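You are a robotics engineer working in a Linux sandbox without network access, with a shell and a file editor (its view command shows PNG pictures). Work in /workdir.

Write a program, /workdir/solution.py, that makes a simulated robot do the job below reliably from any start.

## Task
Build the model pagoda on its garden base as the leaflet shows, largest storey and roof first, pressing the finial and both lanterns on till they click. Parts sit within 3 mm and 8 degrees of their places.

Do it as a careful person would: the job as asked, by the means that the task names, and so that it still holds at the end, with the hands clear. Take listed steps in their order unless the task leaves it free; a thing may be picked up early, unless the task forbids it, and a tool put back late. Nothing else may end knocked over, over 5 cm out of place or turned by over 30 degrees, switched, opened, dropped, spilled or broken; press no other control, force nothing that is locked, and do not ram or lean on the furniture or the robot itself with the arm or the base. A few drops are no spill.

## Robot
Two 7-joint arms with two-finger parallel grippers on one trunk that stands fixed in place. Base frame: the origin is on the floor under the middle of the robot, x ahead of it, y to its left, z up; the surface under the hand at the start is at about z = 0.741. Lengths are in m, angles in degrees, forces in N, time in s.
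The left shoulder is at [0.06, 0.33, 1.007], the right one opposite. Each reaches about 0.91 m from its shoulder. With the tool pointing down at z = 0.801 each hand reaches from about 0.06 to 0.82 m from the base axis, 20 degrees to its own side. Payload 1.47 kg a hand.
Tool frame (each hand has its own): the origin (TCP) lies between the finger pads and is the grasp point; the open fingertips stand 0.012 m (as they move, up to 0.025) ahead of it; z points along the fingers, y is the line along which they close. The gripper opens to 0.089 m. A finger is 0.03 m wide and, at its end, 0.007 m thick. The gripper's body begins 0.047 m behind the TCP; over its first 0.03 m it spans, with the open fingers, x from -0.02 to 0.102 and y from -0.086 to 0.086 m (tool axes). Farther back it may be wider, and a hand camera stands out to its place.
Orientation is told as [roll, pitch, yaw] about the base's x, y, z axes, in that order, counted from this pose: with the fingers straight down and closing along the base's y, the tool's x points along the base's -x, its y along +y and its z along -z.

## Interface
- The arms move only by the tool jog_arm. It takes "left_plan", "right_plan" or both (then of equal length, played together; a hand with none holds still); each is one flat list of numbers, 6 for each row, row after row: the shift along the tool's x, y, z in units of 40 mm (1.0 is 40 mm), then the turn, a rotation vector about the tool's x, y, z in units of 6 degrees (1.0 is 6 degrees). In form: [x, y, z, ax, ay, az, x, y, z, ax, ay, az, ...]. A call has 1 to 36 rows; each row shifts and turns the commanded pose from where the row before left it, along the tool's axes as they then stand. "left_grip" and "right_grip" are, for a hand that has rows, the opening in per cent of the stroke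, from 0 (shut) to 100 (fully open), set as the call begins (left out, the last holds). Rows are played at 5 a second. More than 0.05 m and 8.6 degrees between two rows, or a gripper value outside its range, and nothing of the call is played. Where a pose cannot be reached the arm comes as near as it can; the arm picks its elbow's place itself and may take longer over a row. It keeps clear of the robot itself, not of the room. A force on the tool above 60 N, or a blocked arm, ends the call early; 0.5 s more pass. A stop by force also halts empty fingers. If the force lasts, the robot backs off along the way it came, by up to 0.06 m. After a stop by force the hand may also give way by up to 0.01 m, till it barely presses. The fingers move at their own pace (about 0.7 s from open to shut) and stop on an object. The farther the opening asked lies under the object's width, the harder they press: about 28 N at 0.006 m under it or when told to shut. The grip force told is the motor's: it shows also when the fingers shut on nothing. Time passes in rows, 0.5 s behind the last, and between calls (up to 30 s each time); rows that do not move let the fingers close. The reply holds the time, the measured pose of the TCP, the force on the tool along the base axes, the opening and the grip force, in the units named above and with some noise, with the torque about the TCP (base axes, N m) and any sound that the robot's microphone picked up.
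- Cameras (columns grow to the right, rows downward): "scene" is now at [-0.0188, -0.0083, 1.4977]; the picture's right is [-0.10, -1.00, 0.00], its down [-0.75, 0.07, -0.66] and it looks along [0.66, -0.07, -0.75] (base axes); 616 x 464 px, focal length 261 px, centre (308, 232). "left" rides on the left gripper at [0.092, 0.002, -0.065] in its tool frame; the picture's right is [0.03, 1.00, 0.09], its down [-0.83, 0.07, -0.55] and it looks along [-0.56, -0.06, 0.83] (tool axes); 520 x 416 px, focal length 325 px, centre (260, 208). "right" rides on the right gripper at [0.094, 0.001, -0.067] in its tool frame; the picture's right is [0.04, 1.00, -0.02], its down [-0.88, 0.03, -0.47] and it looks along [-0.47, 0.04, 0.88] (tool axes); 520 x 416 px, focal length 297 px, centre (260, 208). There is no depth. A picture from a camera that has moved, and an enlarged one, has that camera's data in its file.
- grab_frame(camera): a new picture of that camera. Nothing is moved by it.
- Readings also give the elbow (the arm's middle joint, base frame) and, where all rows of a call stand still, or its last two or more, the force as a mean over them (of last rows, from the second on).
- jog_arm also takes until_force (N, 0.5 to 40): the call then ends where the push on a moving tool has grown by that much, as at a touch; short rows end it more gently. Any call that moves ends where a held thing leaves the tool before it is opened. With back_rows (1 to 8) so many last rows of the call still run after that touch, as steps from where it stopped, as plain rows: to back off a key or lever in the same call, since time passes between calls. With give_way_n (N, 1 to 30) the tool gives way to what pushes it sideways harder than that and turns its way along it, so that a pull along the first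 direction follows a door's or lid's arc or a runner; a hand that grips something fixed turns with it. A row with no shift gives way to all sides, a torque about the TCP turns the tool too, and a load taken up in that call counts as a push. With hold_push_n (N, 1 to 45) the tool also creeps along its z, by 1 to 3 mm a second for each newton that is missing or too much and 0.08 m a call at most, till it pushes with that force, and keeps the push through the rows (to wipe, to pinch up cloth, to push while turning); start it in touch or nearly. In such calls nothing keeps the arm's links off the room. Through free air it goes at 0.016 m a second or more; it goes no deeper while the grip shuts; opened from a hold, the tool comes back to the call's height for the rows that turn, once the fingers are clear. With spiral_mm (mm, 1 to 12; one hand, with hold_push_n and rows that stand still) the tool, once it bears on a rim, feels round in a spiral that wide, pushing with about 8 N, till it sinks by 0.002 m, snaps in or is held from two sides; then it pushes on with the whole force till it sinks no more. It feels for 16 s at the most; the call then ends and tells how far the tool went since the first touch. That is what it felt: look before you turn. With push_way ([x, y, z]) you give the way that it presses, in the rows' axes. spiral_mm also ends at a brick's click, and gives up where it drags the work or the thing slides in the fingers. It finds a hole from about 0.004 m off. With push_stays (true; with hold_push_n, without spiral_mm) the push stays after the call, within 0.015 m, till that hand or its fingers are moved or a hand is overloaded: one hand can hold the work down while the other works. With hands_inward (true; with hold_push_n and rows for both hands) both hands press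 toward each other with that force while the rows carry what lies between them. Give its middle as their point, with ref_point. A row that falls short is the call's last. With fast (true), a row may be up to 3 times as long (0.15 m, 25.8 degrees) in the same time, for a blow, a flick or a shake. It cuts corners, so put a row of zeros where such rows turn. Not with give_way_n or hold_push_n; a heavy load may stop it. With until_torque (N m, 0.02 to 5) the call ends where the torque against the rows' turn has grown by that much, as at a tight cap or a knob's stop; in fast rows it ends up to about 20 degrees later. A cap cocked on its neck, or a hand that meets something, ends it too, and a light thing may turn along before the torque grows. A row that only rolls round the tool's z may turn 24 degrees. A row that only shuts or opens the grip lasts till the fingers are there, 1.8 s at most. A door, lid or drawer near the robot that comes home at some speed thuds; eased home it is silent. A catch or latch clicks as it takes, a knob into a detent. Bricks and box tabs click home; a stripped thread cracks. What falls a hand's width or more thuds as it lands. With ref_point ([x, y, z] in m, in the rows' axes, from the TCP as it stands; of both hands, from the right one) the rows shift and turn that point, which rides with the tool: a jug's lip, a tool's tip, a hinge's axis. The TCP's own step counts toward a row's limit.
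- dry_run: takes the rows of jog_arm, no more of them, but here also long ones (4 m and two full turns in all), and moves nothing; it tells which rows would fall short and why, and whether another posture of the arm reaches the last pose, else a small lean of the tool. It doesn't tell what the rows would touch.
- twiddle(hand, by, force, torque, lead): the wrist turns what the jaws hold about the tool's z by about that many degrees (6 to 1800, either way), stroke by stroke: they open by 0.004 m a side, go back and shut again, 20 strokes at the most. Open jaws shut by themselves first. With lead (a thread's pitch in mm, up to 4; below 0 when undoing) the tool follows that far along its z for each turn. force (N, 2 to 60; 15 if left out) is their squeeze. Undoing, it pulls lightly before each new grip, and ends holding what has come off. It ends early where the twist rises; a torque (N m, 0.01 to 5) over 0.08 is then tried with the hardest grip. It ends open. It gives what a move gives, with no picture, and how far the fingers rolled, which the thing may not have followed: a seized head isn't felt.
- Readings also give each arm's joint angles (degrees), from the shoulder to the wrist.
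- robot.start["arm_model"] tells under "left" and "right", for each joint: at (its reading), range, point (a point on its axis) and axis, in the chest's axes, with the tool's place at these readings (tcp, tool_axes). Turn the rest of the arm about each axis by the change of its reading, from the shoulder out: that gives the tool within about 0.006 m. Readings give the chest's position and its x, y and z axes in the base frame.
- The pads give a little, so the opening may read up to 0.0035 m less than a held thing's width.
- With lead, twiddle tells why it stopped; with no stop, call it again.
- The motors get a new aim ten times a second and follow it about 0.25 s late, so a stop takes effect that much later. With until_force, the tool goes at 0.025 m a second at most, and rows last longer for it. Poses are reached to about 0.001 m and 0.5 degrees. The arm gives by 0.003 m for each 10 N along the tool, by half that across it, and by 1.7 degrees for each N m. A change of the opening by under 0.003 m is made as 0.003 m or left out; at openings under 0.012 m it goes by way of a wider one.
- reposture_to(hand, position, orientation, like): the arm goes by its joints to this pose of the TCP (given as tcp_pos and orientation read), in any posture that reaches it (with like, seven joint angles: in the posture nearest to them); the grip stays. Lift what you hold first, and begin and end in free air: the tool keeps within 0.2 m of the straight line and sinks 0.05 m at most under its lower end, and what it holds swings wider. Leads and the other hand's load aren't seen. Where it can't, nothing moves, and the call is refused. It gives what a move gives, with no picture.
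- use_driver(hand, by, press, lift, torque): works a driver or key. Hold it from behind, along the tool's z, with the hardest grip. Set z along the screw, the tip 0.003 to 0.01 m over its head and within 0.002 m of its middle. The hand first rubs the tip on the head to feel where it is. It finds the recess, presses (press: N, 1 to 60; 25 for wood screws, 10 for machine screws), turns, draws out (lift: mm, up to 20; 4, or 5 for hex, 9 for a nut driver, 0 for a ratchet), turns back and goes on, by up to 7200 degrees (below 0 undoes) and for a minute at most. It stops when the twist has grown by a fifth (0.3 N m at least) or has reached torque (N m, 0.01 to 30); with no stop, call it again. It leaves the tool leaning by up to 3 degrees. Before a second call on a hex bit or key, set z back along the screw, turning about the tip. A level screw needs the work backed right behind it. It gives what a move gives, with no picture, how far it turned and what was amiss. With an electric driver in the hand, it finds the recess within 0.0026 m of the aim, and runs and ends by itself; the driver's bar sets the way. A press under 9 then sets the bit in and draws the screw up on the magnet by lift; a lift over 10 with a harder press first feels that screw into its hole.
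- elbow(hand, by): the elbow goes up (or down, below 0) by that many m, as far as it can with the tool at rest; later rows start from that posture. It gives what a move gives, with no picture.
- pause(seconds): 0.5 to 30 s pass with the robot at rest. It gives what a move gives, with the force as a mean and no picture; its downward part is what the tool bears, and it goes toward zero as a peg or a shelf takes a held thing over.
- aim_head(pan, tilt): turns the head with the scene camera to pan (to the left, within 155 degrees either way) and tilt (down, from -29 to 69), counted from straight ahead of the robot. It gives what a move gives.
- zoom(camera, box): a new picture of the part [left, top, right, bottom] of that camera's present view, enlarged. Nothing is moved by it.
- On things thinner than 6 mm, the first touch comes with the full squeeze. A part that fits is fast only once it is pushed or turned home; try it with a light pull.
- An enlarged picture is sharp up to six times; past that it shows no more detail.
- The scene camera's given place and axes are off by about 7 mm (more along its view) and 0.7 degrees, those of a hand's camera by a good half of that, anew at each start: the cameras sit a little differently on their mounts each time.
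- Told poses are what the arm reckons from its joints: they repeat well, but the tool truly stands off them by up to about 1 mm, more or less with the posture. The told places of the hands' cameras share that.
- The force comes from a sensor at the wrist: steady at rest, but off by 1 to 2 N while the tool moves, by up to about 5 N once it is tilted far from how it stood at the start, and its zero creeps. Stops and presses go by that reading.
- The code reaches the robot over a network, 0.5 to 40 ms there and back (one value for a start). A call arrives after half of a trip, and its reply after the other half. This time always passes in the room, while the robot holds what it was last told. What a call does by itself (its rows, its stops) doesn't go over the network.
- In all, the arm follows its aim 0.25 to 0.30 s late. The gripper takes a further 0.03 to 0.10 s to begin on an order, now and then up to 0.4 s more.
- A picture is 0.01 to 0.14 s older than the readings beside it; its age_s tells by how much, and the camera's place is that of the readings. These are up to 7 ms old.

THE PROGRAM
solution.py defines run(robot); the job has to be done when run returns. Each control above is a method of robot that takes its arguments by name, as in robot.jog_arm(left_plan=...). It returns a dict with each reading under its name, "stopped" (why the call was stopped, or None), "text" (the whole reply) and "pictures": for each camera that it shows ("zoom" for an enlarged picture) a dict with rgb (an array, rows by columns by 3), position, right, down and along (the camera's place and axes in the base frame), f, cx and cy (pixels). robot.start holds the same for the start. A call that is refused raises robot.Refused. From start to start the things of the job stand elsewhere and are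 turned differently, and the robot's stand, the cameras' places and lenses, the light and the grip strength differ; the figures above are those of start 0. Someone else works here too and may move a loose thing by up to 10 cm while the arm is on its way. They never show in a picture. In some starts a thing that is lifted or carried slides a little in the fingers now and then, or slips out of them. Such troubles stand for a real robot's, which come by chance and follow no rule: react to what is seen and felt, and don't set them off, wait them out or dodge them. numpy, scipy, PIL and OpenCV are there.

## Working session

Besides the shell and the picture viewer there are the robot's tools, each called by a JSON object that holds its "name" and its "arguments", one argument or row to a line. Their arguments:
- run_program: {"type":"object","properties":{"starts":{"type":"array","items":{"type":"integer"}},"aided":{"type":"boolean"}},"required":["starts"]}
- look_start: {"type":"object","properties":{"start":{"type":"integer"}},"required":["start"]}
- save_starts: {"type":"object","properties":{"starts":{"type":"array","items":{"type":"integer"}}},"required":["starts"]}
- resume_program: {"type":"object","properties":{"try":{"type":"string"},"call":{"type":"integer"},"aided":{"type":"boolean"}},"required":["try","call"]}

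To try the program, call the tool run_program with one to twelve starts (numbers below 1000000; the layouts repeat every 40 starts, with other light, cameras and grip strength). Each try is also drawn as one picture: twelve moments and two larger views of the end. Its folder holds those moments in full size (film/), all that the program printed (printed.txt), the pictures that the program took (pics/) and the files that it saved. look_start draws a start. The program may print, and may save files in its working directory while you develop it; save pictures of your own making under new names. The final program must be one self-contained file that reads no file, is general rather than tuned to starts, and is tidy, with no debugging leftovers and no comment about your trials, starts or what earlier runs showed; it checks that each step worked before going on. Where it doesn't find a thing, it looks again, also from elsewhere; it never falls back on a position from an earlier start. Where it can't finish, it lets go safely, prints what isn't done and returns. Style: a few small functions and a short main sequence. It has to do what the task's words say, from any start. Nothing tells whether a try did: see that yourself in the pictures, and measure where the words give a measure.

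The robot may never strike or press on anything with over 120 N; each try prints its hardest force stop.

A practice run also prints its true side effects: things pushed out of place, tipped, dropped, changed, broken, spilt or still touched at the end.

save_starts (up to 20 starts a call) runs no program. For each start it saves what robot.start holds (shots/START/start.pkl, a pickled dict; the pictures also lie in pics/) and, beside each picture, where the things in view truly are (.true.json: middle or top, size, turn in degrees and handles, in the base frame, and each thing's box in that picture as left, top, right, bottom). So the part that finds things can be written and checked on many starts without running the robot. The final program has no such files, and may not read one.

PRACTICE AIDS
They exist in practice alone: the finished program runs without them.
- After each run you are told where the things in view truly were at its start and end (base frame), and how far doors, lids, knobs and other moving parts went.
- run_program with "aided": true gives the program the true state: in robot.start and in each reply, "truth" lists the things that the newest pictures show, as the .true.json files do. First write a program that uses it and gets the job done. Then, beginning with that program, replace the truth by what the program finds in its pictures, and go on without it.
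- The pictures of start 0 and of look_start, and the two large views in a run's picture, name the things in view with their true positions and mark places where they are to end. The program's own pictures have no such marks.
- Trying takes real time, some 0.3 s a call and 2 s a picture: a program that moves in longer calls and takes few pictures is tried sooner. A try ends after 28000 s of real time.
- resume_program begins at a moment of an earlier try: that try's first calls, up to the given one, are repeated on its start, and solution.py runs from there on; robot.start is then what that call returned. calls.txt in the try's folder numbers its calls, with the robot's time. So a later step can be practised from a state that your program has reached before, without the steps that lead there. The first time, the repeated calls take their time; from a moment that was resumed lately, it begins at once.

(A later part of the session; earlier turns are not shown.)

View /workdir/pics/m.png

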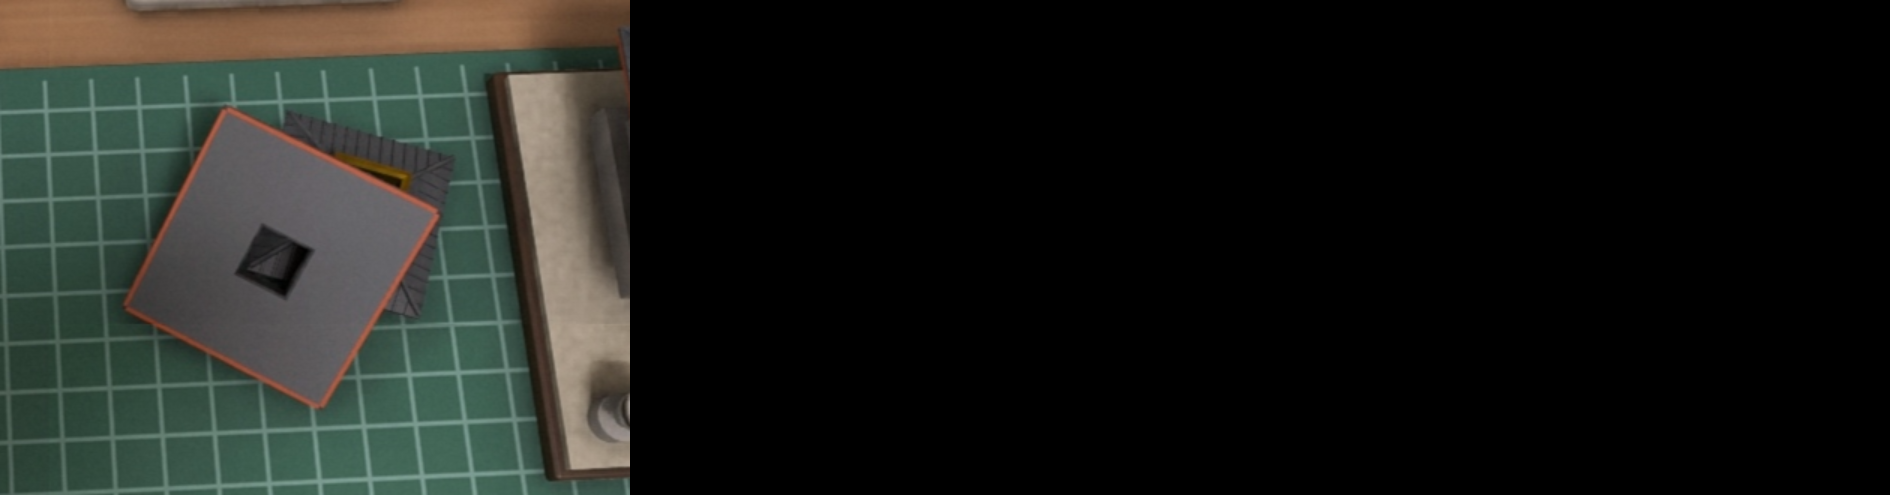

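```bash
cd /workdir && ls && wc -l src/*.py && cat src/a_geometry.py src/b_shapes.py
```

```text
bak
build.py
data
dev
ed.py
lg.py
mk.py
mont.py
pics
runs
shots
sm.sh
solution.py
src
start0
tab.py
tab2.py
   162 src/a_geometry.py
   170 src/b_shapes.py
   187 src/c_vision.py
    99 src/c_vmatch.py
    97 src/d_kinematics.py
   266 src/e_robot.py
   143 src/f_setup.py
   175 src/g_survey.py
    99 src/h_look.py
   181 src/i_plan.py
   131 src/i_rescue.py
   272 src/j_act.py
   133 src/k_main.py
  2115 total
import contextlib
import copy
import functools
import heapq
import itertools
from dataclasses import dataclass, replace

import cv2
import numpy as np
from scipy.spatial.transform import Rotation

MM = 0.001
UP = np.array([0.0, 0.0, 1.0])
HANDS = ("left", "right")
OPEN = 0.089


class Trouble(Exception):
    """A step did not work."""


# ---------------------------------------------------------------- poses (4 x 4 matrices)

def first(items):
    return items[0]


def unit(v):
    v = np.asarray(v, float)
    return v / np.maximum(np.linalg.norm(v, axis=-1, keepdims=True), 1e-12)


def frame(position=(0, 0, 0), axes=np.eye(3)):
    pose = np.eye(4)
    pose[:3, :3], pose[:3, 3] = axes, position
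    return pose


def shift(x=0.0, y=0.0, z=0.0):
    return frame((x, y, z))


def turn(axis, degrees):
    i, j = {"x": (1, 2), "y": (2, 0), "z": (0, 1)}[axis]
    pose, angle = np.eye(4), np.radians(degrees)
    pose[i, i] = pose[j, j] = np.cos(angle)
    pose[j, i], pose[i, j] = np.sin(angle), -np.sin(angle)
    return pose


def twist(v):
    """The pose given by a shift and a rotation vector."""
    return frame(v[:3], Rotation.from_rotvec(v[3:6]).as_matrix())


def untwist(pose):
    return np.r_[pose[:3, 3], Rotation.from_matrix(pose[:3, :3]).as_rotvec()]


def inverse(pose):
    return frame(-pose[:3, :3].T @ pose[:3, 3], pose[:3, :3].T)


def apply(pose, points):
    return np.asarray(points, float) @ pose[:3, :3].T + pose[:3, 3]


def blend(a, b, share):
    return a @ twist(untwist(inverse(a) @ b) * share)


def apart(a, b):
    """Distance and angle between two poses."""
    v = untwist(inverse(a) @ b)
    return np.linalg.norm(v[:3]), np.degrees(np.linalg.norm(v[3:]))


def angle(a, b):
    return np.degrees(np.arccos(np.clip(unit(a) @ unit(b), -1, 1)))


def bearing(v):
    return np.degrees(np.arctan2(v[1], v[0]))


def level(pose):
    return frame(pose[:3, 3]) @ turn("z", bearing(pose[:3, 0]))


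def wrap(degrees, period=360.0):
    return (degrees + period / 2) % period - period / 2


# ---------------------------------------------------------------- meshes for seeing, boxes for keeping clear

class Mesh:
    """Coloured quadrilaterals with the edges between them; 'plain' faces only hide things."""

    def __init__(self, pieces, mm):
        points, faces, self.colours, lined = [], [], [], []
        for piece_points, piece_faces, colours, plain in pieces:
            faces += [[i + len(points) for i in face] for face in piece_faces]
            points += list(piece_points)
            self.colours += colours
            lined += [not plain] * len(piece_faces)
        self.points, self.faces = np.array(points, float) * mm, np.array(faces)
        self.colours = np.array(self.colours)
        corners = self.points[self.faces]
        self.normals = unit(np.cross(corners[:, 2] - corners[:, 0], corners[:, 3] - corners[:, 1]))
        shared = {}
        for k in np.flatnonzero(lined):
            for i, j in zip(faces[k], np.roll(faces[k], 1)):
                if np.abs(self.points[i] - self.points[j]).max() > 1e-7:
                    shared.setdefault((min(i, j), max(i, j)), []).append(k)
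        self.edges = np.array(list(shared)).reshape(-1, 2).astype(int)
        self.sides = np.array([(k[0], k[-1]) for k in shared.values()]).reshape(-1, 2).astype(int)
        a, b = self.sides.T
        self.border = a == b
        self.sharp = ((self.normals[a] * self.normals[b]).sum(1) < 0.8) | (self.colours[a] != self.colours[b])
        self.low, self.high = self.points.min(0), self.points.max(0)


def lathe(profile, colours, sides=4, at=(0, 0), stretch=0.0):
    """Sweeps (radius, height) pairs round a square or a circle, which may be stretched along x."""
    phase = (np.arange(sides) + 0.5) * 2 * np.pi / sides
    ring = np.c_[np.cos(phase), np.sin(phase)] * (2 ** 0.5 if sides == 4 else 1.002)
    points = [(at[0] + r * x + stretch * np.sign(x), at[1] + r * y, z) for r, z in profile for x, y in ring]
    faces = [[k * sides + i, k * sides + (i + 1) % sides, (k + 1) * sides + (i + 1) % sides, (k + 1) * sides + i]
             for k in range(len(profile) - 1) for i in range(sides)]
    return points, faces, list(np.repeat(np.broadcast_to(colours, len(profile) - 1), sides)), False


def patch(corners, colour, plain=False):
    return corners, [[0, 1, 2, 3]], [colour], plain


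def box(x, y, z):
    """A box between these limits (mm; one number means either way), as the map from a cube."""
    limits = np.array([(-v, v) if np.isscalar(v) else sorted(v) for v in (x, y, z)]) * MM
    return frame(limits.mean(1), np.diag(np.ptp(limits, axis=1) / 2))


def box_faces(boxes):
    points, faces = lathe([(1, -1), (1, 1)], "any")[:2]
    cube = np.array(points)[faces + [[3, 2, 1, 0], [4, 5, 6, 7]]]
    return np.concatenate([apply(one, cube) for one in boxes])


def clearances(moving, fixed, most=20 * MM):
    """For each set of moving boxes and each fixed box, the gap between them (below 0: they overlap)."""
    if len(moving) > 200:
        return np.concatenate([clearances(half, fixed, most) for half in np.array_split(moving, 2)])
    offsets = moving[:, :, None, :3, 3] - fixed[:, :3, 3]
    spans = np.abs(moving[..., :3, :3]).sum(-1)[:, :, None] + np.abs(fixed[:, :3, :3]).sum(-1)
    k, a, b = np.nonzero((np.abs(offsets) - spans < most).all(-1))
    edges = np.concatenate([moving[k, a, :3, :3], fixed[b, :3, :3]], 2)
    ways = unit(edges.transpose(0, 2, 1))
    ways = np.concatenate([ways, unit(np.cross(ways[:, :3, None], ways[:, None, 3:]).reshape(-1, 9, 3) + 1e-9)], 1)
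    gaps = np.abs(ways @ offsets[k, a, b, :, None])[..., 0] - np.abs(ways @ edges).sum(2)
    result = np.full((len(moving), len(fixed)), most)
    np.minimum.at(result, (k, b), gaps.max(1))
    return result
# ---------------------------------------------------------------- the kit (mm at nominal size, from each foot up)

ROUND = 30


def leaning(*degrees):
    return tuple(turn("y", lean) for lean in degrees)


@dataclass
class Shape:
    pieces: list
    boxes: list
    colour: str = "any"
    period: int = 360           # it looks the same after a turn by so many degrees
    bands: tuple = ()           # where it can be gripped: (width, length, lowest, highest[, frame])
    seat: float = 0.0           # the height at which it bears the next part
    entry: float = 0.0          # how far above the seat that part first meets it
    rests: tuple = leaning(0)   # the attitudes in which it can rest


def tiers(*steps):
    """Stacked square boxes, each given by its half width and its top."""
    return [box(half, half, (low, high)) for (half, high), (_, low) in zip(steps, ((0, 0),) + steps)]


def storey(half, height):
    top = height + 5.85
    walls = lathe([(5.25, 0), (half - 0.8, 0), (half, 0.8), (half, height), (9.35, height), (9.35, top - 1.2),
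                   (8.15, top), (6.45, top), (5.25, top - 1.2), (5.25, 0)], ["orange"] * 4 + ["wood"] * 4 + ["any"])
    columns, rows = ((-0.843, -0.414), (-0.3, 0.3), (0.414, 0.843)), ((0.752, 0.928), (0.194, 0.667), (0.119, 0.66))
    panels = [(*columns[k], *rows[0], "white") for k in range(3)] + [(*columns[k], *rows[1], "white") for k in (0, 2)]
    painted = [patch(apply(turn("z", side), np.array([(1, a, c), (1, b, c), (1, b, d), (1, a, d)])
                           * (half + 0.08, half, height)), colour)
               for a, b, c, d, colour in panels + [(*columns[1], *rows[2], "any")] for side in range(0, 360, 90)]
    return Shape([walls, *painted], tiers((half, height), (9.35, top)), "orange", 90,
                 ((2 * half, 2 * half, 0, height),), height, 5.9, leaning(0, 90))


def roof(eave, held, colour):
    rim, inner = held + 3.5, held + 0.45
    profile = [(9.7, 0), (eave - 0.3, 0), (eave, 3.2), (rim, 11.7), (rim, 20.15), (inner + 1.2, 20.15), (inner, 18.9),
               (inner, 11.5), (9.7, 11.5), (9.7, 0)]
    colours = ["any", "any", "slate"] + [colour] * 4 + ["slate", "any"]
    return Shape([lathe(profile, colours)], tiers((eave, 8), ((eave + rim) / 2, 11.2), (rim, 20.15)), "slate", 90,
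                 ((2 * rim, 2 * rim, 11.7, 20.15),), 11.5, 8.65)


def stair():
    side = [(10.56, 0.8), (-10.56, 0.8), (-10.56, 5.7), (-5.25, 5.7), (-5.25, 9.6), (0, 9.6), (0, 13.4), (10.56, 13.4)]
    steps = ([(x, y, z) for x, z in side for y in (-14.4, 14.4)],
             [[i + 1, i, (i + 2) % 16, (i + 3) % 16] for i in range(0, 16, 2)], ["stone"] * 8, False)
    flanks = [patch([(a, 14.4 * s, 0), (b, 14.4 * s, 0), (b, 14.4 * s, z), (a, 14.4 * s, z)][::-s], "stone", True)
              for s in (-1, 1) for (a, z), (b, _) in zip(side[2::2], side[3::2])]
    return Shape([steps, *flanks], [box(10.6, 14.4, (0, 13.4))], "stone", 360,
                 ((28.8, 16, 0, 11), (21.1, 28, 1, 5.7, turn("z", 90))),
                 rests=(*leaning(0, 90, 180, 216), turn("x", 90), turn("x", -90)))


def lantern():
    profile = [(3.1, 0), (8.65, 0), (8.65, 7.7), (4.3, 9.6), (4.3, 16.3), (7.7, 18.25), (7.7, 20.2), (5.8, 20.2),
               (5.8, 26.85), (10.1, 26.85), (10.1, 28.35), (2.9, 32.65), (2.9, 34.55), (0.55, 37.5), (0, 37.5)]
    return Shape([lathe(profile, ["stone"] * 7 + ["any"] + ["stone"] * 6, 20)], tiers((9.2, 31), (3, 37.5)),
                 "stone", ROUND, ((20.2, 0, 26, 29), (17.3, 0, 0, 7.7)), rests=leaning(0, 86))


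def block():
    profile = [(4, 0), (10.75, 0), (11.52, 0.8), (11.52, 11.55), (2.8, 11.55), (2.8, 1.1), (4, 0)]
    return Shape([lathe(profile, "gold")], tiers((11.52, 11.55)), "gold", 90, ((23.05, 23, 0, 11.5),), 11.55,
                 rests=leaning(0, 90))


def ringed_spire():
    profile = [(2.8, 0), (8.65, 0), (8.65, 1.9), (4.5, 5.75), (4.5, 8), (7.85, 8), (7.85, 9.45), (6.3, 34.9),
               (6.3, 36.3), (4.5, 36.3), (4.5, 38.4), (2.8, 38.4), (2.8, 0)]
    colours = ["gold"] * 5 + ["any", "gold", "any"] + ["gold"] * 3 + ["any"]
    return Shape([lathe(profile, colours, 20)], tiers((8.65, 5), (7.4, 30), (6.2, 36.3), (4.5, 38.4)), "gold", ROUND,
                 ((14.4, 0, 8, 36),), 38.4, rests=leaning(0, 94))


def finial():
    profile = [(2.8, 0), (6.7, 0), (6.7, 8.65), (3.85, 10.55), (6.5, 14.4), (5.75, 18.25), (3.2, 21.2), (0.6, 24), (0, 24)]
    return Shape([lathe(profile, "gold", 20)], tiers((6.7, 20), (4, 24)), "gold", ROUND, ((13.4, 0, 0, 8.65),), rests=leaning(0, 92))


def pillar():
    profile = [(0, 0), (3.6, 0), (4.8, 1.5), (4.8, 202.8), (2.4, 202.8), (2.4, 262.4), (1.1, 263.9), (0, 263.9)]
    return Shape([lathe(profile, ["wood"] * 4 + ["gold"] * 3, 20)], tiers((4.8, 202.8), (2.4, 263.9)), "gold", ROUND,
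                 ((4.8, 0, 225, 262),), rests=leaning(0, 90))


def holder():
    return Shape([lathe([(19, 0), (19, 28), (5.6, 28), (5.6, 0)], "wood")], [box(20, 22, (0, 28))], "wood", 90)


def garden_base():
    rounding = [(67.3 + 1.9 * np.cos(a), 8.3 + 1.9 * np.sin(a)) for a in np.radians([0, 30, 60, 90])]
    ground = lathe([(69.2, 1.5), *rounding, (65.25, 10.2), (65.25, 13.44), (0, 13.44)], ["any"] * 6 + ["gravel"],
                   at=(-21.1, 0), stretch=12.45)
    plinth = lathe([(36.46, 13.44), (36.46, 24.96), (29.76, 24.96), (29.76, 28.85), (26.5, 28.85), (25.45, 27.85),
                    (25.45, 24.96), (6.5, 24.96), (5.24, 23.75), (5.24, 13.44)], ["stone"] * 8 + ["any"])
    pegs = [lathe([(2.82, 13.44), (2.82, 18.25), (1.8, 19.2), (0, 19.2)], "any", 16, (-81.5, y)) for y in (-48, 48)]
    recess = patch([(-58.65, -14.9, 13.5), (-35, -14.9, 13.5), (-35, 14.9, 13.5), (-58.65, 14.9, 13.5)], "any")
    boxes = [box((-102.5, 60.3), 69, (0, 13.44)), box(36.5, 36.5, (0, 25)), box(30, 30, (0, 28.9)),
             box((-85, -78), (45, 51), (0, 19.2)), box((-85, -78), (-51, -45), (0, 19.2))]
    return Shape([ground, plinth, *pegs, recess], boxes, "gravel", 360, (), 24.96, 3.9)


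def cutting_mat():
    top = patch([(-114, -421, 0), (114, -421, 0), (114, 421, 0), (-114, 421, 0)], "any")
    return Shape([top], [box(114.5, 424, (-50, 0))])


def surroundings():
    """The desk, the leaflet and room for the desk's other things, counted from the garden base."""
    boxes = [box((-200, 460), 900, (-700, -7)), box((-460, -200), 900, (-700, -35)),
             shift(0.1035, 0, -0.007) @ turn("y", 26) @ box((0, 150), (-495, -15), (-20, 310)),
             box((100, 190), (-60, 900), (-7, 22)), box((190, 460), 900, (-7, 150)), box((390, 460), 900, (0, 900)),
             box((-45, 90), (475, 900), (-7, 80)), box((-30, 80), (500, 900), (-7, 115)),
             box((-140, 190), (-900, -550), (-7, 40)),
             box((-460, 460), (-900, -780), (-700, 900)), box((-200, 460), (-900, -630), (220, 900))]
    return Shape([patch([(-200, -900, -7), (460, -900, -7), (460, 900, -7), (-200, 900, -7)], "any")], boxes)


def unexplored():
    """Room for the loose parts while none has been found."""
    return np.array([box(200, 550, (0, 55)), box((-10, 90), (-440, -330), (0, 290))])


def kit():
    """The parts in the leaflet's order."""
    halves, heights = (24.96, 22.56, 20.16, 17.76, 15.36, 11.52), (32.64, 25.92, 25.92, 25.92, 25.92)
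    shapes = {"left lantern": lantern(), "right lantern": lantern(), "stair": stair()}
    for k in range(5):
        shapes[f"storey {k + 1}"] = storey(halves[k], heights[k])
        shapes[f"roof {k + 1}"] = roof(49.9 - 3.84 * k, halves[k + 1], "red" if k < 4 else "gold")
    return {**shapes, "pillar": pillar(), "spire block": block(), "ringed spire": ringed_spire(), "finial": finial()}


class Thing:
    """A shape at its true size, and where it is."""

    def __init__(self, name, shape, scale=1.0, pose=None):
        self.name, self.shape, self.pose, self.mm = name, shape, pose, scale * MM
        self.mesh = Mesh(shape.pieces, self.mm)
        self.boxes = np.diag([scale, scale, scale, 1]) @ np.array(shape.boxes)
        self.middle = (self.mesh.low + self.mesh.high) / 2
        self.radius = np.linalg.norm(self.mesh.points - self.middle, axis=1).max()
        self.long = bool(self.mesh.high[2] > 0.1)

    def centre(self):
        return apply(self.pose, self.middle)

    def points(self):
        return apply(self.pose, self.mesh.points)

    def faces(self):
        return self.points()[self.mesh.faces]

    def top(self):
        return apply(self.pose, UP * self.mesh.high)

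    def handle(self):
        """Centre and radius of the thing, or of its upper end if it is long."""
        return (self.top() - 0.035 * self.pose[:3, 2], 0.04) if self.long else (self.centre(), self.radius)

    def at(self, pose):
        twin = copy.copy(self)
        twin.pose = pose
        return twin
```

```bash
cd /workdir && cat src/i_plan.py src/i_rescue.py
```

```text
# ---------------------------------------------------------------- where parts go and how to hold them

HOVER = 25 * MM
AWKWARD, HARD = 6, 8      # costs of a move


@dataclass
class Place:
    """Where a part is to go."""
    support: Thing
    offset: np.ndarray      # the part's pose in the support's frame
    entry: float = 0.0      # how far above that it first meets anything
    guide: Thing = None     # what it meets there, if not the support
    clicks: bool = False
    drop: float = 0.0       # how far above its seat it is let go
    slant: float = 0.0      # how much its way down leans toward the front
    gap: float = 5 * MM     # how far above the entry it is lined up, so as to be well seen

    def pose(self, height=0.0):
        pose = level(self.support.pose) @ shift(-self.slant * max(0, height - self.entry), 0, height) @ self.offset
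        if self.guide:
            pose[:2, 3] += (self.guide.top() - pose[:3, 3])[:2] * np.clip(height / self.entry, 0, 1)
        return pose


def places(rig):
    """The place of each part in the model."""
    base, mm = rig.base, rig.base.mm
    left, right, steps, *tower, pole, cap, spire, tip = rig.parts
    return {left: Place(base, shift(-81.5 * mm, 48 * mm, 13.44 * mm), 5.8 * mm, clicks=True, drop=1.5 * mm),
            right: Place(base, shift(-81.5 * mm, -48 * mm, 13.44 * mm), 5.8 * mm, clicks=True, drop=1.5 * mm),
            steps: Place(base, shift(-47.3 * mm, 0, 9.1 * mm), 3.6 * mm, drop=1 * mm, slant=0.16, gap=HOVER),
            **{part: Place(below, shift(z=below.shape.seat * mm), below.shape.entry * mm)
               for below, part in zip([base] + tower, tower)},
            pole: Place(base, shift(z=13.44 * mm), 209 * mm, tower[-2], drop=2 * mm, gap=HOVER),
            cap: Place(tower[-1], shift(z=tower[-1].shape.seat * mm), 58.5 * mm, pole, drop=7.5 * mm),
            spire: Place(cap, shift(z=cap.shape.seat * mm), 47 * mm, pole, drop=2.5 * mm),
            tip: Place(spire, shift(z=(spire.shape.seat + 2) * mm), 6.6 * mm, pole, clicks=True, drop=2 * mm)}


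def shallowness(inset):
    """The cost of a hold that reaches only so far in from the pads' edges: a slight slide would end it."""
    return np.interp(inset / MM, (2, 9), (1, 0))


class Grips:
    """The ways to hold a part: tool poses in its frame, by turn about its axis and by kind of grip."""

    def __init__(self, part):
        self.part, self.turns, kinds = part, np.arange(0, 360, min(part.shape.period, 180)), []
        for group, (band, pitch) in enumerate(itertools.product(part.shape.bands, range(-120, 121, 10))):
            width, length, low, high = np.array(band[:4]) * part.mm
            spots = np.stack(np.meshgrid(np.linspace(-0.47, 0.47, 15) * length, 0,
                                         np.linspace(-0.47, 0.47, 15) * (high - low)), -1).reshape(-1, 3)
            side, _, ahead = apply(inverse(attitude(0, pitch)), spots).T
            middle = (band[4:] or [np.eye(4)])[0] @ shift(z=(low + high) / 2)
            pads = max(1, max(length, 12 * MM) * (high - low) / (30 * 12 * MM ** 2))
            for aside, depth in itertools.product(np.arange(-12, 13, 4) * MM, np.r_[-8:0:2, 0:6, 6:19:2] * MM):
                inset = np.minimum(depth - ahead, 15 * MM - np.abs(side - aside))
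                cover = np.clip(inset / (3 * MM) - 0.25, 0, 1)
                if cover.max() > 0.5 and cover.mean() * pads > 0.04:
                    weakness = 0.4 / min(cover.mean() * pads, 1) ** 0.8 + abs(cover @ spots[:, 0]) / cover.sum() / 0.01
                    weakness += abs(aside) / 0.05 + ((pitch - 10) / 100) ** 2 + shallowness(inset.max())
                    tool = middle @ attitude(0, pitch) @ shift(aside, 0, depth - fingertips(width))
                    kinds.append((tool, width, weakness, group))
        hands = np.array([tool @ hand_boxes(width + 4 * MM) for tool, width, _, _ in kinds])
        kinds = itertools.compress(kinds, clearances(hands, part.boxes, MM).min(1) > 0.3 * MM)
        tools, self.widths, self.weakness, groups = map(np.array, zip(*kinds))
        self.tools = np.array([turn("z", degrees) @ tools for degrees in self.turns])
        _, self.leaders, self.groups = np.unique(groups, return_index=True, return_inverse=True)

    def costs(self, rig, pose, rise):
        """How ill each arm, turn and kind of grip suits the part at this pose and up to so far above it."""
        tools, fixed = pose @ self.tools, rig.obstacles([self.part])
        leaders = tools[:, self.leaders].reshape(-1, 4, 4)
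        costs = np.array([(arm.effort(leaders, fixed) + arm.effort(shift(z=rise) @ leaders, fixed)) / 2
                          for arm in rig.arms]).reshape(2, len(tools), -1)[..., self.groups]
        turns, kinds = np.nonzero(np.isfinite(costs).any(0))
        costs[:, turns, kinds] += crowding(tools[turns, kinds], self.widths[kinds], 2.5 * MM, fixed)
        return costs


def backed_off(tools, distance):
    """Tool poses after rising so far, at first with the fingers sliding along what lies between them."""
    slide, tools = unit(UP - tools[..., 2:3, 1] * tools[..., :3, 1]), tools.copy()
    tools[..., :3, 3] += UP * distance + (slide - UP) * min(distance, 15 * MM)
    return tools


def gaps_on_the_way(tools, widths, gap, fixed):
    """How near each obstacle is to the hand on its way down to each pose, with the fingers on a part or opened by a gap."""
    hands = np.array([np.concatenate([hand_boxes(round(width + 2 * more, 4)), hand_boxes(round(width, 4))[:2]])
                      for width, more, _ in np.broadcast(widths, gap, tools[:, 0, 0])]).reshape(-1, 18, 4, 4)
    gaps = np.full((len(tools), len(fixed)), 10 * MM)
    for rise, spare in np.array([(0, 0), (12, 0), (30, 4), (60, 4)]) * MM:
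        free = gaps.min(1) > -2 * MM
        moving = backed_off(tools[free], rise)[:, None] @ hands[free]
        gaps[free] = np.minimum(gaps[free], clearances(moving, fixed, 10 * MM + spare) - spare)
    return gaps


def crowding(tools, widths, gap, fixed):
    gaps = gaps_on_the_way(tools, widths, gap, fixed)
    return np.where(gaps.min(1) < 0.3 * MM, np.inf, 1.5 * ((1 - gaps / (10 * MM)) ** 4).sum(1))


@dataclass
class Move:
    """A part's way from where it lies to a place."""
    cost: float
    part: Thing
    arm: Arm
    tool: np.ndarray        # in the part's frame
    width: float
    place: Place = None
    push: np.ndarray = None


def cheapest(moves):
    return min(moves, key=lambda move: move.cost, default=Move(np.inf, None, None, None, 0))


def best_move(rig, grips, pose, taking, leaving, place):
    """The cheapest grip that serves for both taking a part from a pose and leaving it at a place."""
    turns = grips.turns - grips.turns[:, None]
    unlike = np.where(turns % grips.part.shape.period, np.inf, 0)[..., None]
    moves = []
    for arm, costs in zip(rig.arms, taking[:, :, None] + leaving[:, None] + unlike + grips.weakness):
        take, leave, kind = np.unravel_index(np.argsort(costs, axis=None)[:150], costs.shape)
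        ends = np.r_[shift(z=2 * HOVER) @ pose @ grips.tools[take, kind],
                     place.pose(place.entry + HOVER) @ grips.tools[leave, kind]]
        costs = costs[take, leave, kind] + 0.1 * arm.effort(ends, rig.obstacles(rig.parts)).reshape(2, -1).sum(0)
        k = costs.argmin()
        moves.append(Move(costs[k], grips.part, arm, grips.tools[take[k], kind[k]], grips.widths[kind[k]],
                          replace(place, offset=place.offset @ turn("z", turns[take[k], leave[k]]))))
    return cheapest(moves)


def free_spots(rig, part, shunned=()):
    """Up to three spots of the mat, in its frame, where a part has room to rest."""
    spots = np.stack(np.meshgrid(np.arange(-0.08, 0.081, 0.02), np.arange(-0.34, 0.341, 0.02), 0), -1).reshape(-1, 3)
    posts = np.array([rig.mat.pose @ frame(spot) @ box(1, 1, (5, 100)) for spot in spots])[:, None]
    room = clearances(posts, np.array([*rig.obstacles(rig.things[:2]), *shunned]), 0.09).min(1) - np.abs(spots) @ (0.1, 0.03, 0)
    for _ in range(3):
        spot = spots[room.argmax()]
        if room.max() > 0.8 * part.radius:
            yield spot
        room[np.linalg.norm(spots - spot, axis=1) < 0.08] = -1


def plan(rig, part, place):
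    """The next move toward getting a part to its place: straight there, or by way of the mat and a better grip."""
    grips = Grips(part)
    taking, leaving = grips.costs(rig, part.pose, 2 * HOVER), grips.costs(rig, place.pose(place.drop), place.entry + HOVER)
    moves = [best_move(rig, grips, part.pose, taking, leaving, place)]
    DBG('  plan', part.name, moves[0].cost, (taking + grips.weakness).min((1, 2)), (leaving + grips.weakness).min((1, 2)))
    if moves[0].cost > AWKWARD and np.isfinite(taking).any() and not part.long:
        for spot, rest in itertools.product(free_spots(rig, part), part.shape.rests[:2]):
            for yaw in unlike_yaws(part, rest, 90):
                stop = Place(rig.mat, resting(part, spot, yaw, rest))
                resting_there = grips.costs(rig, stop.pose(), 2 * HOVER)
                moves.append(best_move(rig, grips, part.pose, taking, resting_there, stop))
                moves[-1].cost += best_move(rig, grips, stop.pose(), resting_there, leaving, place).cost
                DBG('  via', stop.pose(), moves[-1].cost)
    return cheapest(moves)


def plan_press(rig, part):
    """How the edges of the fingers, a little apart, can bear on both sides of a part's point."""
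    width, fixed = 6.5 * part.mm, rig.obstacles([part])
    ways = list(itertools.product(range(0, 360, 15), (0, 90, -90), (0, 10, -10, 20, -20)))
    tools = np.array([frame(part.top()) @ attitude(heading, tilt + lean)
                      @ shift(15 * MM * np.sign(tilt), 0, 12 * MM * bool(tilt) - fingertips(width))
                      for heading, tilt, lean in ways])
    costs = [arm.effort(tools, fixed) + arm.effort(shift(z=2 * HOVER) @ tools, fixed) for arm in rig.arms]
    costs += crowding(shift(z=-6 * MM) @ tools, width, 4 * MM, fixed) + np.abs(ways) @ (0, 0.003, 0.05)
    arm, k = np.unravel_index(costs.argmin(), costs.shape)
    DBG('  press plan', arm, ways[k], costs.min())
    if np.isinf(costs.min()):
        raise Trouble(f"there is no room to press the {part.name}")
    return Move(costs.min(), part, rig.arms[arm], inverse(part.pose) @ tools[k], width)
# ---------------------------------------------------------------- getting parts out of tight spots

STRIDE = 9 * MM
RANDOM = np.random.default_rng(0)


def by_trial(point, judge):
    """The best of many tool poses with the point between the fingertips, after some rounds of small changes to the good
    ones. The judge tells which of them it keeps, with the room that each leaves, its cost and one more finding."""
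    draws, tip = RANDOM.uniform((0, -35, -45, -13, -5, 2), (360, 75, 45, 13, 5, 8), (8000, 6)), shift(z=fingertips(0))
    tools = [frame(point) @ attitude(heading, tilt) @ turn("x", roll) @ frame(np.array(inside) * MM) @ inverse(tip)
             for heading, tilt, roll, *inside in draws]
    for spread in (2, 1.5, 1.2, 0.9, 0.6, 0.4, 0.2, 0):
        tools, room, costs, findings = judge(np.array(tools))
        costs = costs + np.interp(room / MM, (-50, 1, 4), (102, 1, 0))
        k, *_ = order = np.argsort(costs)
        good = order[np.sort(np.unique(np.round(3 * tools[order, :3, :2]), axis=0, return_index=True)[1])[:int(10 + 60 * spread)]]
        best = costs[k] if room[k] > 0.3 * MM else np.inf, tools[k], findings[k]
        changes = RANDOM.normal(size=(len(good), 25, 6)) * np.repeat([MM, 0.05], 3) * spread * (np.arange(25) > 0)[:, None]
        tools = [tool @ tip @ twist(change) @ inverse(tip) for tool, some in zip(tools[good], changes) for change in some]
    DBG('  trial', best[0], 'room', room[k] * 1000, findings[k] * 1000)
    return best


def best_pinch(rig, part, fixed):
    """Any hold, at two nearly opposite points, that will do to lift a part from among these obstacles."""
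    arm, points = nearer_arm(rig, part), np.linspace(*part.points()[part.mesh.edges.T], 16).reshape(-1, 3)
    points = points[np.unique(np.round(points / (1.3 * MM)), axis=0, return_index=True)[1]]

    def centred(tool):
        x, y, z = apply(inverse(tool), points).T
        inset = np.minimum(15 * MM - np.abs(x), fingertips(min(np.ptp(y), OPEN)) - z)
        low, high = y[inset > -MM].min(initial=-MM), y[inset > -MM].max(initial=MM)
        a, b = ((inset > 1.8 * MM) & (np.abs(y - end) < 0.3 * MM) for end in (low, high))
        skew = np.hypot(x[a, None] - x[b], z[a, None] - z[b]).min(initial=1) / (high - low) + (high - low > OPEN - 15 * MM)
        depth = min(inset[a].max(initial=0), inset[b].max(initial=0))
        return skew, depth, tool @ shift(y=(low + high) / 2), min(high - low, OPEN)

    def judge(tools):
        holds = sorted(map(centred, tools), key=first)
        skews, depths, tools, widths = map(np.array, zip(holds[0], *(hold for hold in holds if hold[0] < 0.3)))
        costs = arm.effort(tools, fixed) + 4 * skews + shallowness(depths)
        return tools, gaps_on_the_way(tools, widths, 2 * MM, fixed).min(1), costs, widths

    cost, tool, width = by_trial(part.centre(), judge)
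    return Move(cost, part, arm, inverse(part.pose) @ tool, width)


def plan_fetch(rig, part, shunned=()):
    """How to lift a part out of a tight spot and lay it down on a free one."""
    move, fixed = best_pinch(rig, part, rig.obstacles([part])), rig.obstacles([part])
    spins = np.array([turn("z", spin) for spin in range(0, 360, part.shape.period)])
    rest = max(part.shape.rests, key=lambda rest: (rest[2] @ spins @ part.pose[2]).max())
    stops = [Place(rig.mat, resting(part, spot, yaw, rest) @ spin, drop=drop * MM)
             for spot in free_spots(rig, part, shunned) for yaw in range(0, 360, 30) for drop in (0, 2, 5)
             for spin in (spins if rest[2, 2] < 1 else spins[:1])]
    if not stops:
        return cheapest([])
    tools = np.array([stop.pose(stop.drop) for stop in stops]) @ move.tool
    costs = move.arm.effort(tools, fixed) + crowding(tools, move.width, 4 * MM, fixed) + [stop.drop / (2 * MM) for stop in stops]
    costs += [apart(stop.pose(), part.pose)[1] / 400 + abs(stop.offset[1, 2]) for stop in stops]
    return replace(move, cost=move.cost + 0.1 * costs.min(), place=stops[costs.argmin()])


def plan_clearing(rig, part):
    """How to lay aside the loose part that is most in the way of getting at this one."""
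    others = [other for other in rig.loose() if other is not part and not other.long]
    wish = best_pinch(rig, part, rig.obstacles([part, *others]))
    tool = part.pose @ wish.tool
    gap, other = min([(gaps_on_the_way(tool[None], wish.width, 2 * MM, other.pose @ other.boxes).min(), other)
                      for other in others], key=first, default=(1, None))
    if gap > 2 * MM:
        return cheapest([])
    move = plan_fetch(rig, other, tool @ hand_boxes(wish.width))
    return replace(move, cost=move.cost + wish.cost + 1)


def gains_along(rig, part, way):
    """How much nearer a part comes to more room with each stride that it can slide this way."""
    fixed, floor = rig.obstacles([part]), rig.mat.pose[2, 3]
    tops, strides = fixed[:, 2, 3] + np.abs(fixed[:, 2, :3]).sum(1), np.array([frame(way * k * STRIDE) for k in range(10)])
    gaps, spots = clearances(strides[:, None] @ part.pose @ part.boxes, fixed, 0.12), part.centre() + strides[:, :3, 3]
    free = (gaps > np.minimum(gaps[0], 4 * MM) - 1.5 * MM)[:, tops > part.centre()[2] - 4 * MM].all(1)
    free &= apply(inverse(rig.mat.pose), spots)[:, 0] > (-0.07 if way[0] < 0.2 else -1)
    near = np.clip(1 - gaps / np.clip(2 * (tops - floor), 0.02, 0.12), 0, 1)[:, tops > floor + MM]
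    cramped = (near ** 2).sum(1) + 0.2 * ~on_mat(rig.mat, spots, 0)
    counts = 1 + np.flatnonzero(np.logical_and.accumulate(free[1:]))
    return np.maximum.accumulate(((cramped[0] - cramped[counts]) / counts)[::-1])[::-1] * counts


def best_shove(rig, part, way, gains):
    """How the shut fingers can come down behind a part and shove it this way, and how far."""
    arm, fixed = nearer_arm(rig, part), rig.obstacles([part])

    def judge(tools):
        x, y, z = ((part.centre() - tools[:, None, :3, 3]) @ tools[:, :3, :3])[:, 0].T
        tools = tools[(np.abs(x) < 13.5 * MM) & (np.abs(y) < 5.5 * MM) & (z < fingertips(0) - 1.5 * MM)]
        starts, touching = frame(way * ((part.points() - part.centre()) @ way).min()) @ tools, np.ones(len(tools), bool)
        while touching.any():
            starts[touching] = frame(-way * 2.5 * MM) @ starts[touching]
            touching[touching] = gaps_on_the_way(starts[touching], 0, 0, part.pose @ part.boxes).min(1) < 0.5 * MM
        rooms = np.tile(gaps_on_the_way(starts, 0, 0, fixed).min(1), (len(gains), 1))
        for k in range(len(gains)):
            going = rooms[k] > (-5 * MM if k < 2 else 0)
            moved = frame(way * (k + 1) * STRIDE) @ starts[going, None] @ hand_boxes(0)
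            rooms[k:, going] = np.minimum(rooms[k, going], clearances(moved, fixed, 4 * MM).min(1))
        last = np.maximum((rooms > MM).sum(0) - 1, 1)
        costs = 0.8 + 0.4 / np.maximum(gains[last], 0.01) + arm.effort(tools, fixed)
        return tools, rooms[last, range(len(last))], costs, np.c_[(starts - tools)[:, :3, 3] @ way, (last + 1) * STRIDE]

    cost, tool, (start, length) = by_trial(part.centre(), judge)
    return Move(cost, part, arm, inverse(part.pose) @ frame(way * start) @ tool, 0, push=way * length)


def plan_nudge(rig, part):
    """The best shove along any of a few unlike ways that promise a part more room."""
    ways, moves = [(rig.mat.pose @ turn("z", degrees))[:3, 0] for degrees in range(0, 360, 15)], []
    for way, gains in sorted(((way, gains_along(rig, part, way)) for way in ways), key=lambda one: -one[1].max(initial=0)):
        if gains[1:].max(initial=0) > 0.1 and len(moves) < 3 and all(angle(way, move.push) > 50 for move in moves):
            moves.append(best_shove(rig, part, way, gains))
    return cheapest(moves)


def plan_rescue(rig, part, mishaps):
    """The next move toward freeing a part; the more often gripping it went wrong, the sooner it is shoved."""
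    moves = [plan_fetch(rig, part)]
    moves[0].cost += mishaps
    if moves[0].cost > 1.6:
        moves += [plan_clearing(rig, part), plan_nudge(rig, part)]
    DBG('  rescue', [move.cost for move in moves])
    return cheapest(moves)
```

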